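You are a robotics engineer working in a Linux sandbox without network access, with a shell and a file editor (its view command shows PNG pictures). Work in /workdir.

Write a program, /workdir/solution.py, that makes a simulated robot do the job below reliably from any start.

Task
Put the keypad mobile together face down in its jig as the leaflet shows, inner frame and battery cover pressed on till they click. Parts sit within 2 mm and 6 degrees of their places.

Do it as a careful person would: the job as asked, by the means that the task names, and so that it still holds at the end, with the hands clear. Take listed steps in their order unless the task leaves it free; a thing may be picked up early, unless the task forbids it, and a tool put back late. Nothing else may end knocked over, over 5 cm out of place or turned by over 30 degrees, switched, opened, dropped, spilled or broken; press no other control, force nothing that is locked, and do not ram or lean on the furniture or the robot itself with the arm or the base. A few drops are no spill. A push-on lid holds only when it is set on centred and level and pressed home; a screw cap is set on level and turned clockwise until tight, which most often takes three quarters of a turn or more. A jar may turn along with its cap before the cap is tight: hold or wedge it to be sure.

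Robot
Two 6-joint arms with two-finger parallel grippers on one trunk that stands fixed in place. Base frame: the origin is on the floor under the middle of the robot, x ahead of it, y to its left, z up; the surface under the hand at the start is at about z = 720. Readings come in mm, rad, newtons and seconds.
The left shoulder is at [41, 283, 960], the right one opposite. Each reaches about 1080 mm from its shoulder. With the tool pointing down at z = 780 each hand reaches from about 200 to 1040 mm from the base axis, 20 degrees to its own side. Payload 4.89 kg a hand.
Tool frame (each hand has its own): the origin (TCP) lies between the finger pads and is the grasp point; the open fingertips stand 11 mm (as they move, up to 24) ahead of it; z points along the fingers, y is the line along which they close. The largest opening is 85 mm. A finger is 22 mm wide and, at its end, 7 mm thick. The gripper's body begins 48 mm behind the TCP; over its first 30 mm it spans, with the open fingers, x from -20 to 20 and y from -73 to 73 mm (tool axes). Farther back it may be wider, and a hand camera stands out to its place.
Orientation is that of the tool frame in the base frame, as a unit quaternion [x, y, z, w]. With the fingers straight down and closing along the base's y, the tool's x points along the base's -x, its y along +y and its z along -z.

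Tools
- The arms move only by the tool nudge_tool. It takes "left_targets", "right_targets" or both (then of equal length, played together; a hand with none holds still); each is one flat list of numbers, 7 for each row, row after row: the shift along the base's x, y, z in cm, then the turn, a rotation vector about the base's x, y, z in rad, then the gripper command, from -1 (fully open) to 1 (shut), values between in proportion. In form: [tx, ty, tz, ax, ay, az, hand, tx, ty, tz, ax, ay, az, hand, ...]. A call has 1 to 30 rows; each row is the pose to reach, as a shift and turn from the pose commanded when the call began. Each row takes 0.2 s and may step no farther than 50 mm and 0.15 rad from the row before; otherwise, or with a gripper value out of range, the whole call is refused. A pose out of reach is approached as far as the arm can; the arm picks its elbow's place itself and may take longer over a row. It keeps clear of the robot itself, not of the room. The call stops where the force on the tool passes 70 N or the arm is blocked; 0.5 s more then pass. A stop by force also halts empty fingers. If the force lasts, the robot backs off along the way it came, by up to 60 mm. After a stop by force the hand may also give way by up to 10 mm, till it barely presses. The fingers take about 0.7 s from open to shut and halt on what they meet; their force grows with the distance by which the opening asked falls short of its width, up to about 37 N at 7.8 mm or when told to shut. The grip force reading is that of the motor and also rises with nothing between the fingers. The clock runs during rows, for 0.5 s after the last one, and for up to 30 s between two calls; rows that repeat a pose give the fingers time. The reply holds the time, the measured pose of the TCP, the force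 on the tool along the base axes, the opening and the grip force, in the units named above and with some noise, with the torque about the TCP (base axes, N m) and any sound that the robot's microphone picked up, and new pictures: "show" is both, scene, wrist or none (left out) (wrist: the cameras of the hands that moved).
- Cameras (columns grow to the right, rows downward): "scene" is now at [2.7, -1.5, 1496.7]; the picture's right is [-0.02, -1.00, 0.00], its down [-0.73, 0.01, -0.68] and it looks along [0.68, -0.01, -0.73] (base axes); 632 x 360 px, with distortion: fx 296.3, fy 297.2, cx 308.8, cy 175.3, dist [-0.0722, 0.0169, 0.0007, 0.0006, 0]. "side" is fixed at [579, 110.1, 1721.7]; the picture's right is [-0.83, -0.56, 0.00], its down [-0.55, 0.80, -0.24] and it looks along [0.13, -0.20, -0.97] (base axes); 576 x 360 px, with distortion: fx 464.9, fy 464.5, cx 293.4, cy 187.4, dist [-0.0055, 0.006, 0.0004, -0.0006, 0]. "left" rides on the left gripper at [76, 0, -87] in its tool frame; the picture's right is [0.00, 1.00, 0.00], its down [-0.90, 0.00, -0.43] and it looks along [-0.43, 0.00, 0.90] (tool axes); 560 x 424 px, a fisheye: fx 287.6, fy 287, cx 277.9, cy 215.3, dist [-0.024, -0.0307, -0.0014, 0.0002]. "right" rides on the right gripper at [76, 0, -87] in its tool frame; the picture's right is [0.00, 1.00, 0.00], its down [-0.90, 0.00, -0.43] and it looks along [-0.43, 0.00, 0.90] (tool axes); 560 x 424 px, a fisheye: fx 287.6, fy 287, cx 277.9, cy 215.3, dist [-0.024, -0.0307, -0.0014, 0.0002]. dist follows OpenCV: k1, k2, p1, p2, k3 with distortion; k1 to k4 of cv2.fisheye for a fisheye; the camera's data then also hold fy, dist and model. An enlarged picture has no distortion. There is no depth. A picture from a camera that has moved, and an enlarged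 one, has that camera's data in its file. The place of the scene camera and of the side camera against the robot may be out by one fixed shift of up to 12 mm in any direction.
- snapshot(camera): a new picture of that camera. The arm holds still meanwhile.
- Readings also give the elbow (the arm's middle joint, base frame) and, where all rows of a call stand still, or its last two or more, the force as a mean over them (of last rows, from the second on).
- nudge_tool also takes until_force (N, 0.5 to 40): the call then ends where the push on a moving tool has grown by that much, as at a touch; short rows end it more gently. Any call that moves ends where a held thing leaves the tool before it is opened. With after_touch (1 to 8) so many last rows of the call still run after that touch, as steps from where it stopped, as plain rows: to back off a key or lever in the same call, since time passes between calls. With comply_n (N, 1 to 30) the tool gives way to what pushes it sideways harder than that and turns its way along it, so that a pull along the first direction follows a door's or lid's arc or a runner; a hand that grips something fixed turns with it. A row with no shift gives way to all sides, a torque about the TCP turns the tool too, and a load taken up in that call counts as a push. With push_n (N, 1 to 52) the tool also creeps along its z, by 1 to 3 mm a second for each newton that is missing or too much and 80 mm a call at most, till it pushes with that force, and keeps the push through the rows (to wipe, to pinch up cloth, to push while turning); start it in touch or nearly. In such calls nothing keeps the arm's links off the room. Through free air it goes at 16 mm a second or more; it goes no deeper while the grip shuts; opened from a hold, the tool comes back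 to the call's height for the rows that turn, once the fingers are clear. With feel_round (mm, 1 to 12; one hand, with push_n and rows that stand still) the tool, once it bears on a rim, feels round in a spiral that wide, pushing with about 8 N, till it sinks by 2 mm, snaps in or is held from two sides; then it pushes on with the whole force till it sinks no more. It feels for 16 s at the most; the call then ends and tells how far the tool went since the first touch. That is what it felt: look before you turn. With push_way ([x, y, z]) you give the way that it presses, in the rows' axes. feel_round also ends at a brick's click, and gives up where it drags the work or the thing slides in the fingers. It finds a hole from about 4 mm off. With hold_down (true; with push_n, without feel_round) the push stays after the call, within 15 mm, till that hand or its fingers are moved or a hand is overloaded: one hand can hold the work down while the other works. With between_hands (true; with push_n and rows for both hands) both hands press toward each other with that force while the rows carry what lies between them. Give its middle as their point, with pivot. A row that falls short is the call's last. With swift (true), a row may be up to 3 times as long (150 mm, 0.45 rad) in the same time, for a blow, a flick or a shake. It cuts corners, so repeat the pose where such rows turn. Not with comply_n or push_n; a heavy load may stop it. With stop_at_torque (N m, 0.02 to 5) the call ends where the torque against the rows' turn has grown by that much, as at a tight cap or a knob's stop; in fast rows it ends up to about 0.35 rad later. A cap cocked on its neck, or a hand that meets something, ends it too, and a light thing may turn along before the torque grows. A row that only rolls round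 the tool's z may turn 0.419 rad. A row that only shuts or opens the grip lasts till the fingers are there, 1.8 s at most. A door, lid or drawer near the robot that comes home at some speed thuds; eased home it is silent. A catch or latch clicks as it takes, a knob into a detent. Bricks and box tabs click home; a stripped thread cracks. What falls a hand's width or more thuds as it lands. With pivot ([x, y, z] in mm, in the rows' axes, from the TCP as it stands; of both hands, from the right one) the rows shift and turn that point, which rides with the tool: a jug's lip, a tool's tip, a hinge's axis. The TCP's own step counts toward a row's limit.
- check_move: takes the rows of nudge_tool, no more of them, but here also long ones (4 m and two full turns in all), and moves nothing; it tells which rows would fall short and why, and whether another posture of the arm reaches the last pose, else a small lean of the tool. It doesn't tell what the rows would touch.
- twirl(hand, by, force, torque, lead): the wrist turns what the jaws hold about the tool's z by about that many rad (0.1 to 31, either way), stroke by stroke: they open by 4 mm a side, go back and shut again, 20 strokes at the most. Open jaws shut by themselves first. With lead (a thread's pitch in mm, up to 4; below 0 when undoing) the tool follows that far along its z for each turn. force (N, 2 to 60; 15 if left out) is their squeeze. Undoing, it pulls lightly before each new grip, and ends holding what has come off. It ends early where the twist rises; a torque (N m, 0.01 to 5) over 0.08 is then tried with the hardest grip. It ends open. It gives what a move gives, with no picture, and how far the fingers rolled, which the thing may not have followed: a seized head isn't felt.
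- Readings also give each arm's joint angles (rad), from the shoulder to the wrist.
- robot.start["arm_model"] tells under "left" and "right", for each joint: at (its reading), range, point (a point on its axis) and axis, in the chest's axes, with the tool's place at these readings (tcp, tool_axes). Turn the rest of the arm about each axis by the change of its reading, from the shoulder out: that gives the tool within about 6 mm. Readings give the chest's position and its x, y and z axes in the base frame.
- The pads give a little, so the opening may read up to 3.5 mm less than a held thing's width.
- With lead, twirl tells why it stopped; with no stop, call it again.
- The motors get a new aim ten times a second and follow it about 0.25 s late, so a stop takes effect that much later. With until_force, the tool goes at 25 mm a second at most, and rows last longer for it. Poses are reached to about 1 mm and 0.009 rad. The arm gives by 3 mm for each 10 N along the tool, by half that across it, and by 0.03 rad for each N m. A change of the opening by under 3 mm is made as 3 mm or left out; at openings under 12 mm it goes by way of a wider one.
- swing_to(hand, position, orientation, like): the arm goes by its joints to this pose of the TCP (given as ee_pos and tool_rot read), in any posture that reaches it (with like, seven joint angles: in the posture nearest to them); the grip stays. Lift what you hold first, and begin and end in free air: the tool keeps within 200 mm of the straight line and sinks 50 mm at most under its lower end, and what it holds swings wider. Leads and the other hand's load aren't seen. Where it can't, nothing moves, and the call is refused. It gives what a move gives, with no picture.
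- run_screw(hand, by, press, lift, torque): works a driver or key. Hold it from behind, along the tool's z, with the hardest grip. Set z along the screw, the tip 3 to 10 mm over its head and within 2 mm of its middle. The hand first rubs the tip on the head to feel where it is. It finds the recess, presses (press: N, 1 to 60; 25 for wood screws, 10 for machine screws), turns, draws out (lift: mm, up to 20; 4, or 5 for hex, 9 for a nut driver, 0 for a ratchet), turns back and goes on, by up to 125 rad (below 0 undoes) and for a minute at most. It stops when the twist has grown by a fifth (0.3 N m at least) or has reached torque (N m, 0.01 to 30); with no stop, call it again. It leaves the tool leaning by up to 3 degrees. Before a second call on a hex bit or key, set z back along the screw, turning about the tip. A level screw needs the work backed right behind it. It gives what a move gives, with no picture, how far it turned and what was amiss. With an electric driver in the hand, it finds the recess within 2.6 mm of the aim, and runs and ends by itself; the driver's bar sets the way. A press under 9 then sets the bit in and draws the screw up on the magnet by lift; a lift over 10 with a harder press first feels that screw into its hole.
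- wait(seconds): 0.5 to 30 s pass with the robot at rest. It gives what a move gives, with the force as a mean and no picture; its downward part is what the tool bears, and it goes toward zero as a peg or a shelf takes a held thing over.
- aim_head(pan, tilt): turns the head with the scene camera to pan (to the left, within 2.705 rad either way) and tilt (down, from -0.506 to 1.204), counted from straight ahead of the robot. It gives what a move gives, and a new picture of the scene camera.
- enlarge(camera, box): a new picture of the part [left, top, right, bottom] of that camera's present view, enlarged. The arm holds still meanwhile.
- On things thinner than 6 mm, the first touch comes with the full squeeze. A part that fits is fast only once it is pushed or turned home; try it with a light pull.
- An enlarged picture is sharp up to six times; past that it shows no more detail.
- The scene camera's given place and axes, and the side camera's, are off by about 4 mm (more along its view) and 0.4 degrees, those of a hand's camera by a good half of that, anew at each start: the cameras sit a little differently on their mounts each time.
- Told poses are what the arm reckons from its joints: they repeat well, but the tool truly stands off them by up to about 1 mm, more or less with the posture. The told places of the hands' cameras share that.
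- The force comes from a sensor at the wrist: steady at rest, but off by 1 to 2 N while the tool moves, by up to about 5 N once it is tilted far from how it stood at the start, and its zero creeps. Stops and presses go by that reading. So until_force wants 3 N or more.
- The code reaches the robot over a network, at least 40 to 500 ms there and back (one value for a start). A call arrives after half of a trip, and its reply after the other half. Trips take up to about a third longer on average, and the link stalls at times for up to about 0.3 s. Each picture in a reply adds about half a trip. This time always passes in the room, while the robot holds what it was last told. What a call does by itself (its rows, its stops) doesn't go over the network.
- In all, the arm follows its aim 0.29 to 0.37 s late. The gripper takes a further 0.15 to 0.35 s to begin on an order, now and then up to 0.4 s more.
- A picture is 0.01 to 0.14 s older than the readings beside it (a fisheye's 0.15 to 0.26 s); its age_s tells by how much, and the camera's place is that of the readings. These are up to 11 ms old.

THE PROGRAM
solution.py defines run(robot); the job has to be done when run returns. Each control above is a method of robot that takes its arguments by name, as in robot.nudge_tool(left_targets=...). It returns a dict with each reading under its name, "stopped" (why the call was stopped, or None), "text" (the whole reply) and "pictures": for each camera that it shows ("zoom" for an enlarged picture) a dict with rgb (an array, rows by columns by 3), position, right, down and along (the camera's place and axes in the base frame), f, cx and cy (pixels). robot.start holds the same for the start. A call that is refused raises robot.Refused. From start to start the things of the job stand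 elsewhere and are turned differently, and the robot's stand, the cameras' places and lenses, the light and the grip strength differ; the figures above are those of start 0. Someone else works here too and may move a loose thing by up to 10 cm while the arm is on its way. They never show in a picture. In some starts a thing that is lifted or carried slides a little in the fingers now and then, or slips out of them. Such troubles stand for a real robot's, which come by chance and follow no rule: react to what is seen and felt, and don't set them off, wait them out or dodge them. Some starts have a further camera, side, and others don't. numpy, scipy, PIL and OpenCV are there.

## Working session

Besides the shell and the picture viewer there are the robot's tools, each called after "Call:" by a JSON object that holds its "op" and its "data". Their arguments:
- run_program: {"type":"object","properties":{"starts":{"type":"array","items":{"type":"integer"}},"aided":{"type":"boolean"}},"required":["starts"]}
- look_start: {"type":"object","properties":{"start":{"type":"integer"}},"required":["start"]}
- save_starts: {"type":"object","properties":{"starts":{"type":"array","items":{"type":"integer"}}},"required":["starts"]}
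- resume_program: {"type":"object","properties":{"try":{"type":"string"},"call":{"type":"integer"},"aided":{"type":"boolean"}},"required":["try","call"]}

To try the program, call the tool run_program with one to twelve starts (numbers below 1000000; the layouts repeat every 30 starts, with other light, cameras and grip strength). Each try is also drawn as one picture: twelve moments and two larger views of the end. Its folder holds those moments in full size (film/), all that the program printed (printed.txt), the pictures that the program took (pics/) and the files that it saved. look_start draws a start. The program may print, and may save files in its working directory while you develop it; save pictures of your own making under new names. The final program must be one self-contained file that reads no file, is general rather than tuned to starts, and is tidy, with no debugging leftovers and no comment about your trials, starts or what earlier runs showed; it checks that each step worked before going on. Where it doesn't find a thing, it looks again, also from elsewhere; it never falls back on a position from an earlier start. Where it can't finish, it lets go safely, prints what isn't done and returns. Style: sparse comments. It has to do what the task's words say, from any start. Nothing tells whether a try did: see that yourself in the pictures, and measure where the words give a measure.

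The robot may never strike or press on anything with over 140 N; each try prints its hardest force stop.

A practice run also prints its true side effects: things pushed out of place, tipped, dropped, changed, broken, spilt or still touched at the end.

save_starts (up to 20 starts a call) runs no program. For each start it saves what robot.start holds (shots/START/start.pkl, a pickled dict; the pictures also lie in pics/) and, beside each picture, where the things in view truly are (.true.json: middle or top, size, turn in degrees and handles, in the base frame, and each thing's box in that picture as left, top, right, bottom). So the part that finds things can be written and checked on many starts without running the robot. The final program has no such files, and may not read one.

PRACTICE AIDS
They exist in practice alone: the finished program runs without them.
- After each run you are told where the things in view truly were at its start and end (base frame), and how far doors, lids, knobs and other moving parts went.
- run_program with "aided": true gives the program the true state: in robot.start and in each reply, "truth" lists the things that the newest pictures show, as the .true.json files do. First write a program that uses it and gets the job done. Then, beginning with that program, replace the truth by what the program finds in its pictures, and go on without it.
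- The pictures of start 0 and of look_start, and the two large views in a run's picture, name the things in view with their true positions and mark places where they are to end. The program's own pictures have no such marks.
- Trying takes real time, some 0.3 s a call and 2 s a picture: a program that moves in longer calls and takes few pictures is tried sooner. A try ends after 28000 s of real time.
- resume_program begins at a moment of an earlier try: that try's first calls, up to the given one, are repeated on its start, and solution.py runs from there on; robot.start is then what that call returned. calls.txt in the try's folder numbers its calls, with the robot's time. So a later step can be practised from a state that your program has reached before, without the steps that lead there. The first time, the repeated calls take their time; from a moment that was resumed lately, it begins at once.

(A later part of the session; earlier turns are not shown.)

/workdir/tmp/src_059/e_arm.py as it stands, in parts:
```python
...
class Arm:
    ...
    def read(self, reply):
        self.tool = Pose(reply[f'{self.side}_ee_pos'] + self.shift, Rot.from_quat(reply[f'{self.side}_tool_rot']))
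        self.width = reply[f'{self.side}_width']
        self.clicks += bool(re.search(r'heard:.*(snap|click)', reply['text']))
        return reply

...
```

```bash
cd /workdir; cat > seq.py <<'E'
import sys,re,glob
d=sorted(glob.glob(f'/workdir/runs/{sys.argv[1]}*'),key=len)[0]
L=open(d+'/notes.txt').read().split('\n'); on=False; out=[]
jig=[l for l in L if 'chart ' in l and 'jig' in l]
J=[float(v) for v in re.findall(r'-?[\d.]+',jig[0].split('jig')[1])[:2]] if jig else [0,0]
print(d[-11:],'jig',J)
for l in L:
    if '== ' in l: on=sys.argv[2] in l
    if not on: continue
    n=l.split(']')[0][1:]
    if 'FOUND' in l:
        v=[float(x) for x in re.findall(r'-?\d+\.?\d*',l.split('FOUND')[1])]
        out.append('\n%s F%d(%.0f,%.0f,%.0f) y%.0f t%.0f'%(n,v[0],v[1]-J[0],v[2]-J[1],v[3]-720,v[4],v[5]))
    elif '-- find' in l: out.append('f@'+n)
    elif ' plan ' in l: w=l.split(); out.append('p%.0f%s%s/l%.0f/s%.0f'%(float(w[2]),w[3][0],'D' if w[4]=='True' else '',float(w[8]),float(w[12])))
    elif 'TROUBLE' in l: out.append({'held up b':'HU','missed':'MISS','not where':'NW','slipped':'SLIP','dropped':'DROP','reach':'FAR'}.get(next((k for k in ('held up b','missed','not where','slipped','dropped','reach') if k in l),0),l.split('TROUBLE')[1][:50]))
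    elif 'dragged' in l: v=[float(x) for x in re.findall(r'-?\d+\.?\d*',l.split('dragged')[1])]; out.append('DRAG(%.0f,%.0f)->(%.0f,%.0f) z%.0f'%(v[0],v[1],v[3],v[4],v[6]-720))
    elif 'gripped' in l: w=l.split(); out.append('g%.0f/h%s'%(float(w[2]),w[4]))
    elif 'chart ' in l: out.append('CHART')
print(' '.join(out))
E
python seq.py 062_start78 "main board"; python seq.py 062_start79 "main board"; python seq.py 062_start73 "main board"; python seq.py 062_start90 "front shell"; python seq.py 062_start91 "front shell";  python seq.py 062_start70 "battery cover"
```

```text
062_start78 jig [840.14, 69.72]
p70lD/l46/s8 g45/h-4.39 DROP f@483 
498 F0(92,12,0) y-99 t0 p88lD/l-26/s0 HU p96lD/l26/s0 HU DRAG(-12,16)->(-12,15) z3 f@521 
535 F0(81,27,0) y-99 t0 p28lD/l-16/s0 g42/h0.67 MISS p29rD/l34/s0 g42/h0.69 MISS p34rD/l-40/s0 p58lD/l-16/s0 g42/h0.29 MISS DRAG(13,84)->(12,84) z3 f@586 
600 F0(84,93,0) y-98 t0 p38lD/l16/s0 g43/h0.13  the main board is not seen between the fingers f@622 
636 F0(58,61,5) y-90 t13 p155lD/l20/s0 HU p160lD/l-20/s0 HU DRAG(20,-0)->(20,0) z2 f@658 
672 F0(58,61,5) y-90 t13 p166lD/l20/s0 HU p170lD/l-20/s0 HU p178lD/l20/s0 HU DRAG(14,14)->(14,14) z4 f@699 
714 F0(60,65,5) y-90 t13 p174lD/l-16/s0 HU p182lD/l16/s0 HU p187lD/l-16/s0 HU DRAG(14,-14)->(13,-14) z4 f@743 
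757 F0(61,63,4) y-90 t12 p192lD/l16/s0 HU p195lD/l-16/s0 HU p204lD/l16/s0 HU
062_start79 jig [839.99, 20.04]
p12lD/l14/s0 g44/h-2.50 DROP f@352 
367 F0(55,12,8) y-89 t17 p153lD/l-46/s0 NW f@372 
397 F0(54,12,8) y-89 t23 p258lD/l46/s4 HU DRAG(1,-85)->(1,-26) z6 f@413 
427 F0(55,10,5) y-90 t13 p146rD/l46/s0 HU p153rD/l-46/s0 HU p155lD/l-34/s0 HU DRAG(-0,-85)->(-1,-29) z6 f@462 
488 F0(56,4,6) y-90 t1 p92lD/l2/s0 NW f@493 
508 F0(55,4,7) y-90 t2 p100rD/l12/s0 NW f@513 
540 F0(55,4,5) y-90 t10 p134rD/l-34/s0 NW f@544 
571 F0(54,4,5) y-90 t14 DRAG(-0,-85)->(-1,-84) z6 f@578 
605 F0(57,-39,5) y-90 t14 p157rD/l40/s0 HU p163rD/l-40/s0 HU p166rD/l40/s0 HU DRAG(0,-40)->(-0,-39) z6 f@636 
664 F0(56,-56,5) y-90 t13 p172rD/l-34/s0 HU p172lD/l-46/s0 HU p178rD/l34/s0 HU DRAG(0,-20)->(-1,-19) z5 f@697 
725 F0(56,-62,5) y-90 t14 p182lD/l46/s0 HU p180rD/l-32/s0 HU p186lD/l-46/s0 HU DRAG(-0,-20)->(-1,-19) z10
062_start73 jig [890.07, 19.41]
p93lD/l46/s20 g47/h-4.37 DROP f@352 
367 F0(75,40,5) y-77 t8 p44lD/l-20/s0 g44/h0.08 SLIP f@381 
395 F0(71,40,0) y-97 t0 FAR FAR DRAG(16,134)->(17,134) z1 f@402 
427 F0(88,160,0) y-97 t0 FAR FAR FAR DRAG(16,12)->(13,11) z1 f@434 
460 F0(97,170,0) y-97 t0 FAR FAR FAR DRAG(-20,3)->(-20,3) z0 f@472 
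497 F0(97,170,0) y-97 t0 FAR FAR FAR DRAG(-12,16)->(-12,16) z3 f@504 
515 F0(87,183,0) y-97 t0 FAR FAR FAR DRAG(20,-3)->(8,-1) z1 f@527 
538 F0(95,182,0) y-97 t0 FAR FAR FAR
062_start90 jig [789.77, 19.96]
p4rD/l0/s0 g56/h1.06 DROP f@68 
82 F0(-46,-64,12) y-46 t25 p97rD/l6/s0 HU p97lD/l6/s0 HU DRAG(-43,-42)->(-44,-42) z0 f@102 
117 F0(-46,-64,12) y-46 t25 p105lD/l6/s0 HU p112lD/l6/s0 HU p113lD/l8/s0 HU DRAG(-60,1)->(-61,1) z-0 f@142 
157 F0(-44,-54,10) y-44 t19 p74rD/l8/s0 HU p74rD/l8/s0 HU p86rD/l8/s0 HU DRAG(1,-85)->(2,-85) z-0 f@184 
199 F0(-43,-54,10) y-44 t22 p122rD/l-4/s0 HU p120lD/l6/s0 HU p120lD/l-4/s0 HU DRAG(-79,76)->(-79,76) z6 f@226 
241 F0(-87,-18,10) y-51 t10 p45rD/l2/s0 g56/h-0.56
062_start91 jig [789.9, -80.16]
p4rD/l0/s0 g56/h0.66 SLIP f@69 
83 F0(-43,-38,13) y-98 t26 p111rD/l8/s0 HU p112lD/l8/s0 HU DRAG(-59,8)->(-59,8) z5 f@103 
118 F0(-43,-38,13) y-98 t26 p110lD/l-6/s0 HU p115lD/l6/s0 HU p120lD/l-4/s0 HU DRAG(-88,-67)->(-87,-67) z0 f@146 
162 F0(-43,-38,13) y-98 t26 p119rD/l6/s0 HU p116rD/l8/s0 HU p133rD/l6/s0 HU DRAG(-15,-109)->(-14,-109) z5 f@191 
205 F0(-63,-106,5) y-92 t10 p54rD/l0/s0 g48/h3.79 MISS p54lD/l0/s0 g56/h1.79 SLIP f@232 
248 F0(-65,-92,5) y-89 t9 p54lD/l0/s0 g48/h1.33 MISS p65lD/l0/s0 p65lD/l0/s0 g56/h0.45
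062_start70 jig [840.19, 20.03]
p5lD/l0/s0 g56/h2.26 DROP f@849 
864 F0(-48,3,16) y-95 t33 p148rD/l8/s0 HU p147rD/l12/s0 HU DRAG(-60,5)->(-59,4) z0 f@884 
898 F0(-46,2,16) y-94 t33 p153lD/l8/s0 HU p158lD/l10/s0 HU p159rD/l8/s0 HU DRAG(-40,45)->(-39,44) z-0 f@923
```

```bash
cd /workdir; ls; ls src; wc -l src/*.py; cat mk.sh
```

```text
alltruth.pkl
brief.py
cal1.py
cal1b.py
cal1c.py
cal1d.py
dev.py
devfit.py
devlog.py
dv.py
ed.py
ex1.py
ex2.py
ex3.py
ex4.py
ex5.py
ex6.py
ex7.py
ex8.py
ex9.py
lastpics.py
lib0.py
mk.sh
mont.py
ov.py
ov2.py
pics
runs
seq.py
shots
show.py
solution.py
src
start0
stats.py
t1.py
t2.py
tmp
a_head.py
b_shapes.py
c_vision.py
d_models.py
e_arm.py
f_bench.py
g_grasp.py
h_job.py
i_job.py
   92 src/a_head.py
  109 src/b_shapes.py
  359 src/c_vision.py
   86 src/d_models.py
  183 src/e_arm.py
  163 src/f_bench.py
   99 src/g_grasp.py
  204 src/h_job.py
  399 src/i_job.py
 1694 total
#!/bin/sh
cd /workdir
if [ "$1" = final ]; then cat src/[a-z]_*.py | grep -v '^ *note(' > solution.py
else cat src/[a-z]_*.py devlog.py $1 > solution.py; fi
python -c "import solution"
```

```bash
cd /workdir; cat src/a_head.py src/d_models.py src/e_arm.py
```

```text
"""Assembles the keypad mobile in its jig. Lengths in mm, angles in rad."""
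import re
from collections import Counter
from contextlib import suppress
from copy import copy
from itertools import cycle, product

import cv2
import numpy as np
from scipy.ndimage import gaussian_filter1d
from scipy.spatial.transform import Rotation as Rot

TABLE = 720.0
UP = np.array([0.0, 0.0, 1.0])


def turn(yaw):
    return Rot.from_rotvec([0, 0, yaw])


def wrap(angle, period=2 * np.pi):
    return (angle + period / 2) % period - period / 2


class Pose:
    def __init__(self, p, r=None):
        self.p = np.array(p, float)
        self.r = Rot.identity() if r is None else r

    def __matmul__(self, other):
        return Pose(self.apply(other.p), self.r * other.r)

    def apply(self, points):
        return self.r.apply(points) + self.p

    def inv(self):
        return Pose(-self.r.inv().apply(self.p), self.r.inv())

    def moved(self, shift):
        return Pose(self.p + shift, self.r)

    def turned(self, yaw):
        return Pose(self.p, self.r * turn(yaw))

    def level(self, z):
        return Pose([*self.p[:2], z], turn(self.yaw))

    @property
    def yaw(self):
        x = self.r.apply([1, 0, 0])
        return np.arctan2(x[1], x[0])

    @property
    def tilt(self):
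        return np.arccos(np.clip(self.r.apply(UP)[2], -1, 1))


ORIGIN = Pose([0, 0, 0])


class Box:
    def __init__(self, pose, low, high):
        self.pose, self.low, self.high = pose, np.array(low, float), np.array(high, float)

    def gap(self, points, axes=3):
        """How far points lie outside the box; below zero inside."""
        local = self.pose.inv().apply(points)
        return np.maximum(self.low - local, local - self.high)[..., :axes].max(-1)

    def hides(self, eye, points):
        start = self.pose.inv().apply(eye)
        ray = self.pose.inv().apply(points) - start
        ray[np.abs(ray) < 1e-9] = 1e-9
        a, b = (self.low - start) / ray, (self.high - start) / ray
        enter, leave = np.minimum(a, b).max(1), np.maximum(a, b).min(1)
        return (enter < leave) & (enter < 1) & (leave > 0)

    def corners(self):
        return self.pose.apply(list(product(*zip(self.low, self.high))))


class Trouble(Exception):
    pass


class Slip(Trouble):
    pass


class Lost(Trouble):
    pass



# ---------------------------------------------------------------- the things

class Part:
    """A step of the leaflet. The part sits at x, z on `guide`, or on the jig.

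    The fingertips grip it `hold` over its underside, and its middle is `crown` high.
    `shape` is the one of its `looks` that it was last seen in.
    """

    def __init__(self, name, guide, x, z, hold, shape, crown=None, clicks=False, back=None):
        self.name, self.guide, self.hold, self.shape, self.clicks = name, guide, hold, shape, clicks
        self.crown = crown or shape.height
        self.place = Pose([x, 0, z])
        self.seat = guide.seat @ self.place if guide else self.place
        self.long = bool(shape.size[0] > 85)
        self.upright, self.looks = shape, [shape] + ([] if self.long else shape.fallen(back))

    @property
    def fallen(self):
        return self.shape is not self.upright

    @property
    def on_side(self):
        return self.shape.height > self.upright.height + 1

    def face_up(self, view, pose):
        return self.long or marks(self.upright, view, pose) > 0.45

    def tipped(self):
        """The upright shape's pose in the shape on its side, with the face towards -x."""
        about = turn(np.pi / 2 * (abs(self.shape.height - self.upright.size[0]) > 1))
        return Pose([self.upright.top / 2, 0, self.shape.height / 2], Rot.from_rotvec([0, -np.pi / 2, 0]) * about)


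# Every thing has x towards the phone's foot and z = 0 at its underside.
JIG = Shape([Patch('brown', 7.8, 160, 83.9, 4, foot=0)], np.pi,
            [(0, 80, 0, 42, 8), (0, 104, 0, 13, 6), (0, 69, 0, 19, 16), (48, 69, 0, 33, 16),
             (52, 69, 28, 33, 20.5), (64, 69, 16, 33, 20.5)])
BOARD_REST = Shape([Patch('black', 8, 110, 32)])
SHELL = Part('front shell', None, 0, 16, 0.5, Shape(
    [Patch('blue', 4.1, 128, 56, 6.8, foot=0.3), Patch('black', 1.5, 36, 30, 1, x=-25),
     Patch('table', 1.5, 42, 36, 2, x=23, weight=0.5)],
    blocks=[(0, 64, 0, 28, 1.5), (0, 3, 0, 20, 3.7), (47, 61, 0, 20, 3.7), (0, 48, 19, 22, 3.7),
            (59.5, 64, 14, 22.5, 10), (50, 60, 19.5, 27, 10)]), crown=3.7)
BOARD = Part('main board', SHELL, 0, 6.8, -3.0, Shape(
    [Patch('green', 1.6, 120, 44, 1.5, foot=0), Patch('silver', 3, 28, 30, x=-36, y=-1),
     Patch('silver', 3, 18, 14, x=-6.5, y=-9)] + [Patch('gold', 2.2, 5, 3, x=53.5, y=y) for y in (-6, 0, 6)]))
FRAME = Part('inner frame', SHELL, 0, 4.5, 1.5, Shape(
    [Patch('grey', 7.2, 128, 56, 6.5, foot=0)]
    + [Patch('grey', 8, lx, ly, x=x) for x, lx, ly in
       ((-54.5, 11, 22), (-40, 14, 14), (-22, 18, 32), (-3.5, 15, None), (32, 54, 46))]
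    + [Patch('gold', 7.2, 2.7, x=55, y=y, weight=2) for y in (-6, 0, 6)],
    blocks=[(0, 64, 0, 28, 7.2), (0, 61, 0, 20, 9.3)]), clicks=True)
STEPS = [
    SHELL,
    Part('earpiece', SHELL, -54.4, 1.5, 1.2, Shape(
        [Patch('red', 5, 9, 18, 1, foot=0)] + [Patch('gold', 5, 2.5, y=y, weight=2) for y in (-5, 5)], np.pi)),
    Part('charging socket', SHELL, 55, 1.5, 1.2, Shape(
        [Patch('silver', 5, 10, 14, 1, foot=0), Patch('gold', 5, 4, 10, weight=2)], np.pi)),
    Part('display', SHELL, -25, 1.5, 1.0, Shape(
        [Patch('white', 4.5, 42, 36, 1, foot=0), Patch('silver', 4.5, 38, 32, 1, weight=0.2),
         Patch('amber', 4.5, 16, 18, 1, x=13, weight=2)]), crown=5.2,
         back=[Patch('white', 4.5, 42, 36, 1, foot=0), Patch('black', 4.5, 38, 32, 1)]),
    Part('keypad', SHELL, 23, 0.7, 2.7, Shape(
        [Patch('pale', 6.7, 46, 40, 1, foot=1.5), Patch('dark', 6.7, 6, 34, 1, x=-18)]
        + [Patch('dark', 6.7, 3.25, x=x, y=y) for x in (-8.2, 0, 8.2, 16.4) for y in (-11.55, 0, 11.55)]), crown=5.9,
         back=[Patch('pale', 4.7, 46, 40, 1, foot=0), Patch('dark', 6.7, 40, 34, 2, foot=4.7)]),
    BOARD,
    FRAME,
    Part('camera', FRAME, -40, 7.2, 1.4, Shape(
        [Patch('black', 5.5, 12, 12, 1, foot=0), Patch('silver', 5.5, 9), Patch('navy', 5.5, 6)], np.pi / 2)),
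    Part('vibration motor', FRAME, -3.5, 7.2, 1.4, Shape(
        [Patch('brass', 5.5, 13, foot=0), Patch('black', 5.5, 8)], 0.01)),
    Part('torch lamp', FRAME, -54.5, 7.2, 1.4, Shape(
        [Patch('yellow', 5.5, 9, 20, 1, foot=0)] + [Patch('white', 5.5, 5.6, y=y) for y in (-5, 5)], np.pi)),
    Part('ringer', FRAME, -22, 7.2, 1.4, Shape(
        [Patch('orange', 5.5, 16, 30, 2, foot=0), Patch('pale', 5.5, 12, 25)], np.pi)),
    Part('battery', FRAME, 32, 7.2, 1.4, Shape(
        [Patch('black', 5.5, 52, 44, 1.5, foot=0), Patch('white', 5.5, 47, 39), Patch('red', 5.5, 8, 40, x=22)]
        + [Patch('gold', 5.5, 4, 4, x=24, y=y) for y in (-6, 0, 6)])),
    Part('battery cover', FRAME, 0, 7.2, 1.5, Shape(
        [Patch('blue', 7, 128, 56, 6, foot=0), Patch('white', 7, 6, 17, 2.5, x=-55, weight=2),
         Patch('silver', 7, 11.8, x=-40.5, weight=2), Patch('black', 7, 6.8, x=-40.5, weight=2)]), clicks=True),
]


# ---------------------------------------------------------------- the arms

DOWN = Rot.from_quat([0, 1, 0, 0])
FULL_STRETCH = 811.0


def pointing_down(yaw, lean=0.0):
    """The camera lies on the side that faces away from `yaw`; a lean above zero raises it."""
    return turn(yaw) * Rot.from_rotvec([0, lean, 0]) * DOWN


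def heading(r):
    y = r.apply([0, 1, 0])
    return np.arctan2(-y[0], y[1])


def tip(width):
    """How far the fingertips stand ahead of the TCP."""
    return np.interp(width, [0, 12, 22.4, 30.4, 36.5, 44.5, 56.4, 62.3, 70.5, 85.1],
                     [24.6, 25, 24.9, 24.2, 23.7, 22.5, 20.5, 19.1, 16.9, 11.5])


def hand_boxes(tool, width):
    half, end = width / 2, tip(width)
    boxes = [Box(tool, [-22, -75, -90], [22, 75, -46])]
    for s in (-1, 1):
        for x, y, z in [(12.5, (half - 1.5, half + 15), (end - 40, end + 1)), (21, (half - 3, 75), (-60, end - 28))]:
            low, high = sorted(s * np.array(y))
            boxes.append(Box(tool, [-x, low, z[0]], [x, high, z[1]]))
    return boxes


class Arm:
    def __init__(self, robot, side):
        self.robot, self.side = robot, side
        self.mirror = np.array([1, -1 if side == 'left' else 1, 1])
        self.base = np.array(robot.start['arm_model'][side]['point'][0]) + robot.start['chest position']
        self.rest = Pose([380, -520 * self.mirror[1], 1000], DOWN)
        self.shift, self.clicks, self.grasp = np.zeros(3), 0, None
        self.read(robot.start)
        self.aim, self.command = self.tool, -1.0
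        self.lens = dict(robot.start['pictures'][side])
        self.camera = self.tool.inv() @ View(self.lens).told
        self.mount = Pose([0, 0, 0])

    def read(self, reply):
        self.tool = Pose(reply[f'{self.side}_ee_pos'] + self.shift, Rot.from_quat(reply[f'{self.side}_tool_rot']))
        self.width = reply[f'{self.side}_width']
        self.clicks += bool(re.search(r'heard:.*(snap|click)', reply['text']))
        return reply

    def rebase(self, shift):
        """Shifts all that this arm tells, so that both arms agree."""
        self.shift = self.shift + shift
        self.base, self.tool, self.aim = self.base + shift, self.tool.moved(shift), self.aim.moved(shift)

    def posture(self, pose):
        """How far the arm stretches for a pose, the angle of its last joint, and the height of its wrist."""
        x, _, z = pose.r.as_matrix().T * self.mirror
        wrist = (pose.p - self.base) * self.mirror - 242 * z
        pan = np.arctan2(wrist[1], wrist[0]) - np.arcsin(134 / max(np.hypot(*wrist[:2]), 135))
        out = np.array([np.cos(pan), np.sin(pan), 0])
        lean = np.arctan2(z @ out, -z[2])
        link = out * np.cos(lean) + UP * np.sin(lean)
        elbow_to = wrist - 100 * link
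        return (np.hypot(elbow_to @ out, elbow_to[2]), np.arctan2(x @ np.cross(link, z), -x @ link),
                self.base[2] + elbow_to[2])

    def reaches(self, pose, spare=0.0):
        stretch, roll, wrist = self.posture(pose)
        return 250 < stretch < FULL_STRETCH - spare and abs(roll) < 3.0 - spare / 50 and wrist > TABLE + 85

    def serves(self, pose):
        return self.reaches(pose, 2) and self.reaches(pose.moved(20 * UP))

    def within_reach(self, pose):
        inward = (self.base - pose.p + 242 * pose.r.apply(UP)) * [1, 1, 0]
        inward /= np.linalg.norm(inward)
        for _ in range(6):
            excess = self.posture(pose)[0] - FULL_STRETCH
            if excess > 0:
                pose = pose.moved((excess + 0.5) * inward)
        return pose

    def path(self, goal, step):
        """Poses from here to the goal; the wrist turns the way round that its joint allows."""
        start = self.aim
        short = wrap(heading(goal.r) - heading(start.r))
        rest = (start.r.inv() * turn(-short) * goal.r).as_rotvec()
        for swing in (short, short - np.copysign(2 * np.pi, short)):
            n = int(np.ceil(max(np.linalg.norm(goal.p - start.p) / step,
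                                (abs(swing) + np.linalg.norm(rest)) / 0.13, 1)))
            while True:
                poses = [self.within_reach(Pose(start.p + t * (goal.p - start.p),
                                                turn(t * swing) * start.r * Rot.from_rotvec(t * rest)))
                         for t in np.arange(1, n + 1) / n]
                if np.linalg.norm(np.diff([start.p] + [q.p for q in poses], axis=0), axis=1).max() < 48 or n > 200:
                    break
                n *= 2
            if np.abs(np.diff([self.posture(q)[1] for q in [start] + poses])).max() < 1:
                break
        return poses

    def rows(self, poses, **options):
        flat = []
        for pose in poses:
            flat += [*(pose.p - self.aim.p) / 10, *(pose.r * self.aim.r.inv()).as_rotvec(), self.command]
        reply = self.read(self.robot.nudge_tool(**{f'{self.side}_targets': [float(v) for v in flat]}, **options))
        self.aim = poses[-1]
        off = self.tool.p - self.aim.p
        if np.linalg.norm(off[:2]) > 2 or (self.tool.r * self.aim.r.inv()).magnitude() > 0.02:
            self.aim = self.tool
        elif reply['stopped'] or abs(off[2]) > 1:
            self.aim = self.aim.moved(off * UP)
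        stopped = reply['stopped'] or ''
        if self.grasp and 'left the tool' in stopped:
            raise Slip(f'the {self.grasp.part.name} slipped out of the fingers')
        return stopped

    def go(self, goal, width=None, step=35.0, hold=1, **options):
        """Moves to a pose. With `until_force` it tells whether the hand met something."""
        if width is not None:
            self.command = float(np.clip(1 - 2 * width / 85, -1, 1))
        for _ in range(4):
            poses = self.path(goal, step)
            poses, stopped = poses + poses[-1:] * hold, ''
            while poses and not stopped:
                count = 30 if (poses[:30][-1].r * self.aim.r.inv()).magnitude() < 0.5 else 22
                poses, stopped = poses[count:], self.rows(poses[:count], **options)
            if 'left the tool' not in stopped:
                break
        if stopped and 'until_force' not in options:
            raise Trouble(f'the {self.side} arm was stopped ({stopped})')
        return bool(stopped)

    def settle(self, goal, close=0.55):
        """Goes to a pose and makes up for what the readings show to be left."""
        self.go(goal)
        for _ in range(5):
            off = goal.p - self.tool.p
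            wrong = (off < -close) | (off > [close, close, close + 0.2])
            if not wrong.any():
                break
            self.go(self.aim.moved(0.7 * off * wrong))

    def jaws(self, width):
        self.go(self.aim, width, hold=2)

    def touch(self, depth, force=3.0):
        return self.go(self.aim.moved(-depth * UP), step=1.0, hold=0, until_force=force)

    def rub(self, force, yaw, shift=0.0):
        """Bears down and moves to and fro, so that a part on the rim of its pocket drops in."""
        ways = turn(yaw).apply([[x, y, 0] for x, y in ((0, 0), (2, 0), (-2, 0), (0, 0), (0, 1.5), (0, -1.5), (0, 0))])
        poses = [self.aim.moved(shift + way) for way in ways for _ in range(3)]
        self.rows([self.aim] * 2 + poses, push_n=force, push_way=[0, 0, -1])

    def lift(self, height):
        self.go(self.aim.moved(height * UP), step=10)

    def floor(self):
        """The height of the fingertips' lowest edge."""
        return self.tool.p[2] + low_corner(self.tool.r, self.width)[2]

    def in_sight(self, points):
        view = View(self.lens, covers=hand_boxes(self.tool, self.width))
        view.pose = self.tool @ self.camera
        return points[view.sees(points, view.project(points))]

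    def look(self, points):
        """An enlarged picture that holds these points."""
        pixels = View(self.lens).project(points, self.tool @ self.camera)
        size = np.array(self.lens['rgb'].shape[1::-1]) - 1.0
        low, high = np.clip(pixels.min(0) - 8, 0, size - 40), np.clip(pixels.max(0) + 8, 40, size)
        reply = self.robot.enlarge(camera=self.side, box=[*map(float, low), *map(float, high)])
        view = View(reply['pictures']['zoom'])
        self.tool = Pose(self.tool.p, view.told.r * self.camera.r.inv())
        view.told = self.tool @ self.camera
        view.pose = view.told @ self.mount
        view.covers = hand_boxes(self.tool, self.width)
        return view
```

```bash
cd /workdir; cat src/f_bench.py src/g_grasp.py
```

```text
# ---------------------------------------------------------------- the bench

def disc(radius):
    return cv2.getStructuringElement(cv2.MORPH_ELLIPSE, (2 * int(radius) + 1,) * 2)


class Bench:
    """Where things lie, where the table is bare, and where bulky things stand."""
    MIDDLE, HALF, SCALE = np.array([770.0, 0.0]), np.array([450.0, 560.0]), 0.5

    def __init__(self):
        self.jig = self.board_rest = self.room = self.bulky = None
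        self.loose, self.fitted = {}, []
        self.last_seen, self.not_at = {}, {part: [] for part in STEPS}

    def cells(self, points):
        index = np.rint((np.atleast_2d(points)[:, :2] - self.MIDDLE + self.HALF) * self.SCALE).astype(int)
        return np.clip(index, 0, (2 * self.HALF * self.SCALE).astype(int))

    def at(self, chart, points):
        column, row = self.cells(points).T
        return chart[row, column]

    def paint(self, chart, boxes):
        for box in boxes:
            cv2.fillConvexPoly(chart, cv2.convexHull(self.cells(box.corners()).astype(np.int32)), 0)
        return chart

    def seat(self, part):
        return self.jig @ part.seat

    def top(self):
        """The height of the jig with all that is in it."""
        return TABLE + max([JIG.height] + [part.seat.p[2] + part.shape.height for part in self.fitted])

    def phone(self):
        return Box(self.jig, [-70, -34, 0], [70, 34, self.top() - TABLE])

    def over_jig(self, point, margin=0.0):
        return JIG.box(self.jig, margin).gap(point, 2) < 0

    def misfit(self, part, pose):
        """A pose as seen from the part's seat."""
        off = self.seat(part).inv() @ pose
        return off.turned(wrap(off.yaw, part.shape.period) - off.yaw)

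    def obstacles(self, part, margin):
        boxes = JIG.solids(self.jig, margin / 2)
        for other in self.fitted:
            boxes += other.shape.solids(self.seat(other), margin / 2)
        if self.board_rest:
            boxes.append(BOARD_REST.box(self.board_rest, margin * (part is not BOARD)))
        return boxes + [other.shape.box(pose, margin) for other, pose in self.loose.items() if other is not part]

    def can_lie(self, part, shape, pose):
        """Whether something would bear a part in that pose, and nothing else is in its place."""
        boxes, middle = self.obstacles(part, 0), pose.apply(2.5 * UP)
        under = [box.pose.p[2] + box.high[2] for box in boxes if box.gap(middle, 2) < shape.size.max() / 2 + 3]
        return TABLE - 2 < pose.p[2] < max(under + [TABLE + 4]) + 4 and all(box.gap(middle) > -1 for box in boxes)

    def leaning(self, point):
        """The pose of a thing that leans on the nearest side of the phone."""
        x, y, _ = self.jig.inv().apply(point)
        about = [0, np.sign(x), 0] if abs(x) - 64 > abs(y) - 28 else [-np.sign(y), 0, 0]
        return Pose(point, self.jig.r * Rot.from_rotvec(0.7 * np.array(about)))

    def hollow(self, part):
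        """The middle of the shell's wide pocket that a small part has fallen into, if it has."""
        x, y, z = self.seat(SHELL).inv().apply(self.loose[part].p)
        if part.guide is SHELL and part.shape.size.max() < 25 and abs(x) < 46 and abs(y) < 20 and -2 < z < 3.2:
            return self.seat(SHELL) @ Pose([np.copysign(25, x), 0, z])

    def record(self, part, pose):
        self.loose[part] = pose
        self.last_seen.pop(part, None)

    def lose(self, part, near):
        self.loose.pop(part, None)
        self.last_seen[part] = near

    def find_jig(self, views):
        plan = Plan(views, Pose([*self.MIDDLE, TABLE + JIG.top]), self.HALF, 0.35)
        found = plan.search(JIG, yaw_range(JIG, 0.35, 0.6) - np.pi / 2, signed=True)
        return found[0][1] if found and found[0][0] > 0.55 else None

    def chart(self, views, sought=None):
        """Finds the loose parts in views of the whole bench, the clearest first. One that is sought may have fallen over."""
        plan = Plan(views, Pose([*self.MIDDLE, TABLE + 2]), self.HALF, self.SCALE)
        calm = cv2.erode(((plan.contrast < 0.035) & plan.seen).astype(np.uint8), disc(3))
        _, labels, stats, _ = cv2.connectedComponentsWithStats(calm, connectivity=4)
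        wide = stats[:, 4] > (150 * self.SCALE)**2
        wide[0] = False
        bare = cv2.dilate(wide[labels].astype(np.uint8), disc(4))
        found = [(score * max(view.likeness(shape, pose) for view in views) * (1 if shape is part.upright else 0.7), part, shape, pose)
                 for part in STEPS if part not in self.fitted for shape in (part.looks if part is sought else [part.upright])
                 for score, pose in self.candidates(shape, views, bare)]
        self.loose = {}
        for score, part, shape, pose in sorted(found, key=lambda f: -f[0]):
            taken = [JIG.box(self.jig)] + [other.shape.box(at) for other, at in self.loose.items()]
            if (part not in self.loose and score > 0.22 and all(box.gap(pose.p, 2) > 1 for box in taken)
                    and all(np.linalg.norm((pose.p - point)[:2]) > 8 for point in self.not_at[part])):
                part.shape = shape
                self.record(part, pose)
                if score < 0.4 or part is sought:
                    self.last_seen[part] = pose.p
                note('  charted', part.name, score, pose)
        unknown = self.paint(1 - bare, self.obstacles(None, 12) + [JIG.box(self.jig, 15)])
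        self.room = cv2.distanceTransform(1 - unknown, cv2.DIST_L2, 5) / self.SCALE
        bulky = cv2.morphologyEx(unknown, cv2.MORPH_OPEN, disc(22 * self.SCALE)) * plan.seen
        self.bulky = (cv2.distanceTransform(bulky, cv2.DIST_L2, 5)
                      - cv2.distanceTransform(1 - bulky, cv2.DIST_L2, 5)) / self.SCALE

    def candidates(self, shape, views, bare):
        scale = 1.0 if shape.size.max() < 25 else 0.65 if shape.size.max() < 60 else 0.5
        z = TABLE + shape.top + BOARD_REST.top * (shape is BOARD.shape)
        plan = Plan(views, Pose([*self.MIDDLE, z]), [340, 480], scale)
        points = plan.points(*np.indices(plan.seen.shape).reshape(2, -1))
        near_bare = self.at(cv2.dilate(bare, disc((shape.size.min() / 2 + 30) * self.SCALE)), points)
        return plan.search(shape, yaw_range(shape, scale), near_bare.reshape(plan.seen.shape) > 0, 6, signed=True)

    def room_for(self, part):
        """A map of how far the table is bare round each place, but for this part."""
        free = self.paint(np.ones(self.room.shape, np.uint8), self.obstacles(part, 0))
        return np.minimum(self.room, cv2.distanceTransform(free, cv2.DIST_L2, 5) / self.SCALE)

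    def way_out(self, part, tried):
        """Where to draw a part that the fingers can't get hold of: home, on to its rest or clear of other things."""
        pose, room, boxes = self.loose[part], self.room_for(part), self.obstacles(part, 0)
        edge = part.shape.outer & ~part.shape.foot
        rim, normals = pose.apply(part.shape.points[edge]), pose.r.apply(part.shape.normals[edge])
        rim[:, 2] = np.maximum(rim[:, 2], TABLE + 2)
        ways = [turn(pose.yaw + k * np.pi / 4).apply([length, 0, 0]) for k in range(8) for length in (20, 40, 60, 85, 110, 135)]
        options = [(way, np.linalg.norm(way) / 30 + 2 * np.maximum(16 - self.at(room, rim + way), 0).mean()
                    + 30 * np.mean(self.at(room, rim + way) < 1) + 30 * np.mean(self.at(self.room, rim + way / 2) < 1)) for way in ways]
        off = self.misfit(part, pose)
        if not part.fallen and self.phone().gap(pose.p, 2) < 0 and abs(off.yaw) < 0.2 and off.tilt < 0.3:
            options.append(((self.seat(part).p - pose.p) * [1, 1, 0], 0))
        if part is BOARD and self.board_rest and np.linalg.norm(self.board_rest.p - pose.p) < 50:
            options.append(((self.board_rest.p - pose.p) * [1, 1, 0], 0))

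        def cost(option):
            ahead = option[0] / np.linalg.norm(option[0])
            swept = np.vstack([rim[normals @ ahead > 0.3] + t * option[0] for t in np.linspace(0.1, 1, 10)])
            return (option[1] + 100 * any(box.gap(swept).min() < -1.5 for box in boxes)
                    + 15 * sum(ahead @ way > 0.9 * np.linalg.norm(way) for way in tried))

        return min((option for option in options if np.linalg.norm(option[0]) > 3), key=cost)[0]

    def free_places(self, part):
        """Bare places with room for a part and the fingers, those just before the jig first."""
        room = self.room_for(part)
        points = self.jig.p + np.array(list(product(range(-200, 1, 10), range(-250, 251, 10), [0])))
        wanted = (np.linalg.norm(part.shape.size) / 2 if part else 0) + 25
        cost = (np.linalg.norm(points - self.jig.p + [110, 0, 0], axis=1)
                + 20 * np.maximum(wanted - self.at(room, points), 0)
                + 2 * np.maximum(self.at(self.bulky, points) + 110, 0))
        return points[np.argsort(cost)[:30]]

    def block(self, point):
        """Marks a place that turned out not to be bare."""
        cv2.circle(self.room, tuple(map(int, self.cells(point)[0])), int(40 * self.SCALE), 0, -1)


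# ---------------------------------------------------------------- grasps

def low_corner(r, width):
    """From the TCP to the lowest edge of the fingertips."""
    return r.apply([np.copysign(11, -r.apply([1, 0, 0])[2]), 0, tip(width)])


def hand_points(width):
    half, end = width / 2, tip(width)
    rim = [(x, 0) for x in np.linspace(-11, 11, 7)] + [(x, z) for x in (-11, 11) for z in (4, 8, 14, 22, 30)]
    fingers = [(x, half + y, end - z) for x, z in rim for y in (0, 3.7, 7.5)]
    fingers += [(x, half + y, end - z) for x in (-8, 0, 8) for y, z in ((11, 8), (15, 15), (16, 28))]
    body = [(x, y, z) for x in (-18, 18) for y, z in ((half + 22, end - 40), (min(73, half + 45), -45))]
    body += [(x, y, z) for x in (-40, 60, 98) for y in (0, 25) for z in (-72, -105)]
    body += [(x, y, z) for x, y in ((-45, 0), (0, 45), (45, 0)) for z in (-105, -160, -240)]
    points = np.array(fingers + body)
    return np.vstack([points, points * [1, -1, 1]])


class Grasp:
    """A hold on a part. The hand is turned by `quarter` right angles against it, leans by `lean`
    and is shifted from its middle by `shift`. Where it can't reach otherwise, it grips `skew` askew.
    A `direct` grasp suits the part's seat too."""

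    def __init__(self, part, arm, direct, hold, quarter, lean, shift, skew):
        self.part, self.arm, self.direct, self.hold = part, arm, direct, hold
        self.quarter, self.lean, self.shift, self.skew = quarter, lean, shift, skew
        self.width = part.shape.size[1 - quarter % 2]
        self.span = (self.width + 11 * abs(np.sin(skew))) / np.cos(skew)
        self.opening = min(85.0, self.span + 9 + 12 * abs(skew))
        # Jaws that stop just short of the thin board's width can't flip it if they ride over its edge.
        self.closed = self.width - (2.5 if part is BOARD else 8)
        self.cost = (np.degrees(abs(lean)) * (1.5 if direct and not part.long else 0.7)
                     + 0.25 * abs(shift) + 3 * np.degrees(abs(skew)))
        self.kind = (part, arm, quarter)

    def tool(self, pose):
        r = pointing_down(self.quarter * np.pi / 2 + self.skew, self.lean)
        corner = low_corner(r, self.span - 2)
        slope = max(abs(np.tan(self.lean)), 1e-6)
        depth = 0.6 * (self.part.shape.top - self.hold)
        inward = (r.apply([0, 0, tip(self.span - 2)]) - corner) * [1, 1, 0]
        middle = inward / np.linalg.norm(inward) * (min(depth / slope, 22) - depth * slope) / 2
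        anchor = turn(self.quarter * np.pi / 2).apply([self.shift, 0, self.hold])
        return pose @ Pose(anchor - middle - corner, r)

    def bite(self):
        """How deep the part's side reaches into the pads if it lies a little off its place."""
        shape, along = self.part.shape, turn(self.quarter * np.pi / 2).apply([1, 0, 0])
        flat = np.linspace(-1, 1, 21) * shape.patches[0].core[self.quarter % 2]
        edges = [self.tool(ORIGIN).inv().apply((flat[:, None] + off) * along + shape.top * UP) for off in (-1, 1)]
        return min(np.minimum(10 - abs(edge[:, 0]), tip(self.width) - edge[:, 2]).max() for edge in edges)

    def rolled(self, pose, lean):
        """The hand's pose at another lean, with the part turned over on the spot."""
        tool, corners = self.tool(pose), self.part.shape.box(pose).corners()
        roll = Rot.from_rotvec((lean - self.lean) * tool.r.apply([0, 1, 0]))
        move = Pose(corners.mean(0) - roll.apply(corners.mean(0)), roll)
        tool = move @ tool
        lowest = min(*move.apply(corners)[:, 2], tool.p[2] + low_corner(tool.r, self.width)[2])
        return tool.moved((pose.p[2] - lowest) * UP)

    def holds(self):
        return (self.width + self.closed) / 2 < self.arm.width < self.span + 2

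    def free(self, along, across):
        """Two values, for the way along the pads and the closing line, in the part's axes."""
        return (across, along) if self.quarter % 2 else (along, across)

    def seats(self, seat):
        """Of the poses in the seat that look alike, those that leave the closing line across the phone."""
        period = self.part.shape.period
        return [seat.turned(k * np.pi / 2) for k in range(4)
                if (k + self.quarter) % 2 == 0 and (period < 2 or k * np.pi / 2 % period < 0.01)]


def clash(tool, opening, boxes, bench):
    """A cost for how deep the hand would stand in other things."""
    points = tool.apply(hand_points(opening))
    height = points[:, 2] - TABLE
    depth = max(0, -height.min() - 1, -min(box.gap(points).min() for box in boxes))
    inside = bench.at(bench.bulky, points) + 6 - np.where(height > 82, 0.3 * height, 0)
    return 20 * depth + 3 * max(0, inside.max())


def grasps(part, arms, direct, hold):
    turns = [0, 2] if part.long or (direct and part.shape.period > 2) else range(4)
    steepest = 46 if part.long else 12 if direct else 38
    # The thin board comes off a bare top only in the corners of the pads.
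    flattest = 16 if part is BOARD and hold >= 0 else 0
    ways = [(hold, lean, 0) for lean in range(-46, 47, 2) if flattest <= abs(lean) <= steepest]
    if part.long and not flattest:
        ways += [(hold - 1.5 * (hold < 0), lean, skew) for lean in (-46, 46) for skew in range(-32, 33, 4) if skew]
    reach = 30 if part.long else max(part.shape.size.min() / 2 - 10, 7.5)
    options = [Grasp(part, arm, direct, depth, quarter, np.radians(lean), shift, np.radians(skew))
               for arm, (depth, lean, skew), quarter, shift in product(arms, ways, turns, np.linspace(-reach, reach, 5))]
    return sorted(options, key=lambda grasp: grasp.cost)
```

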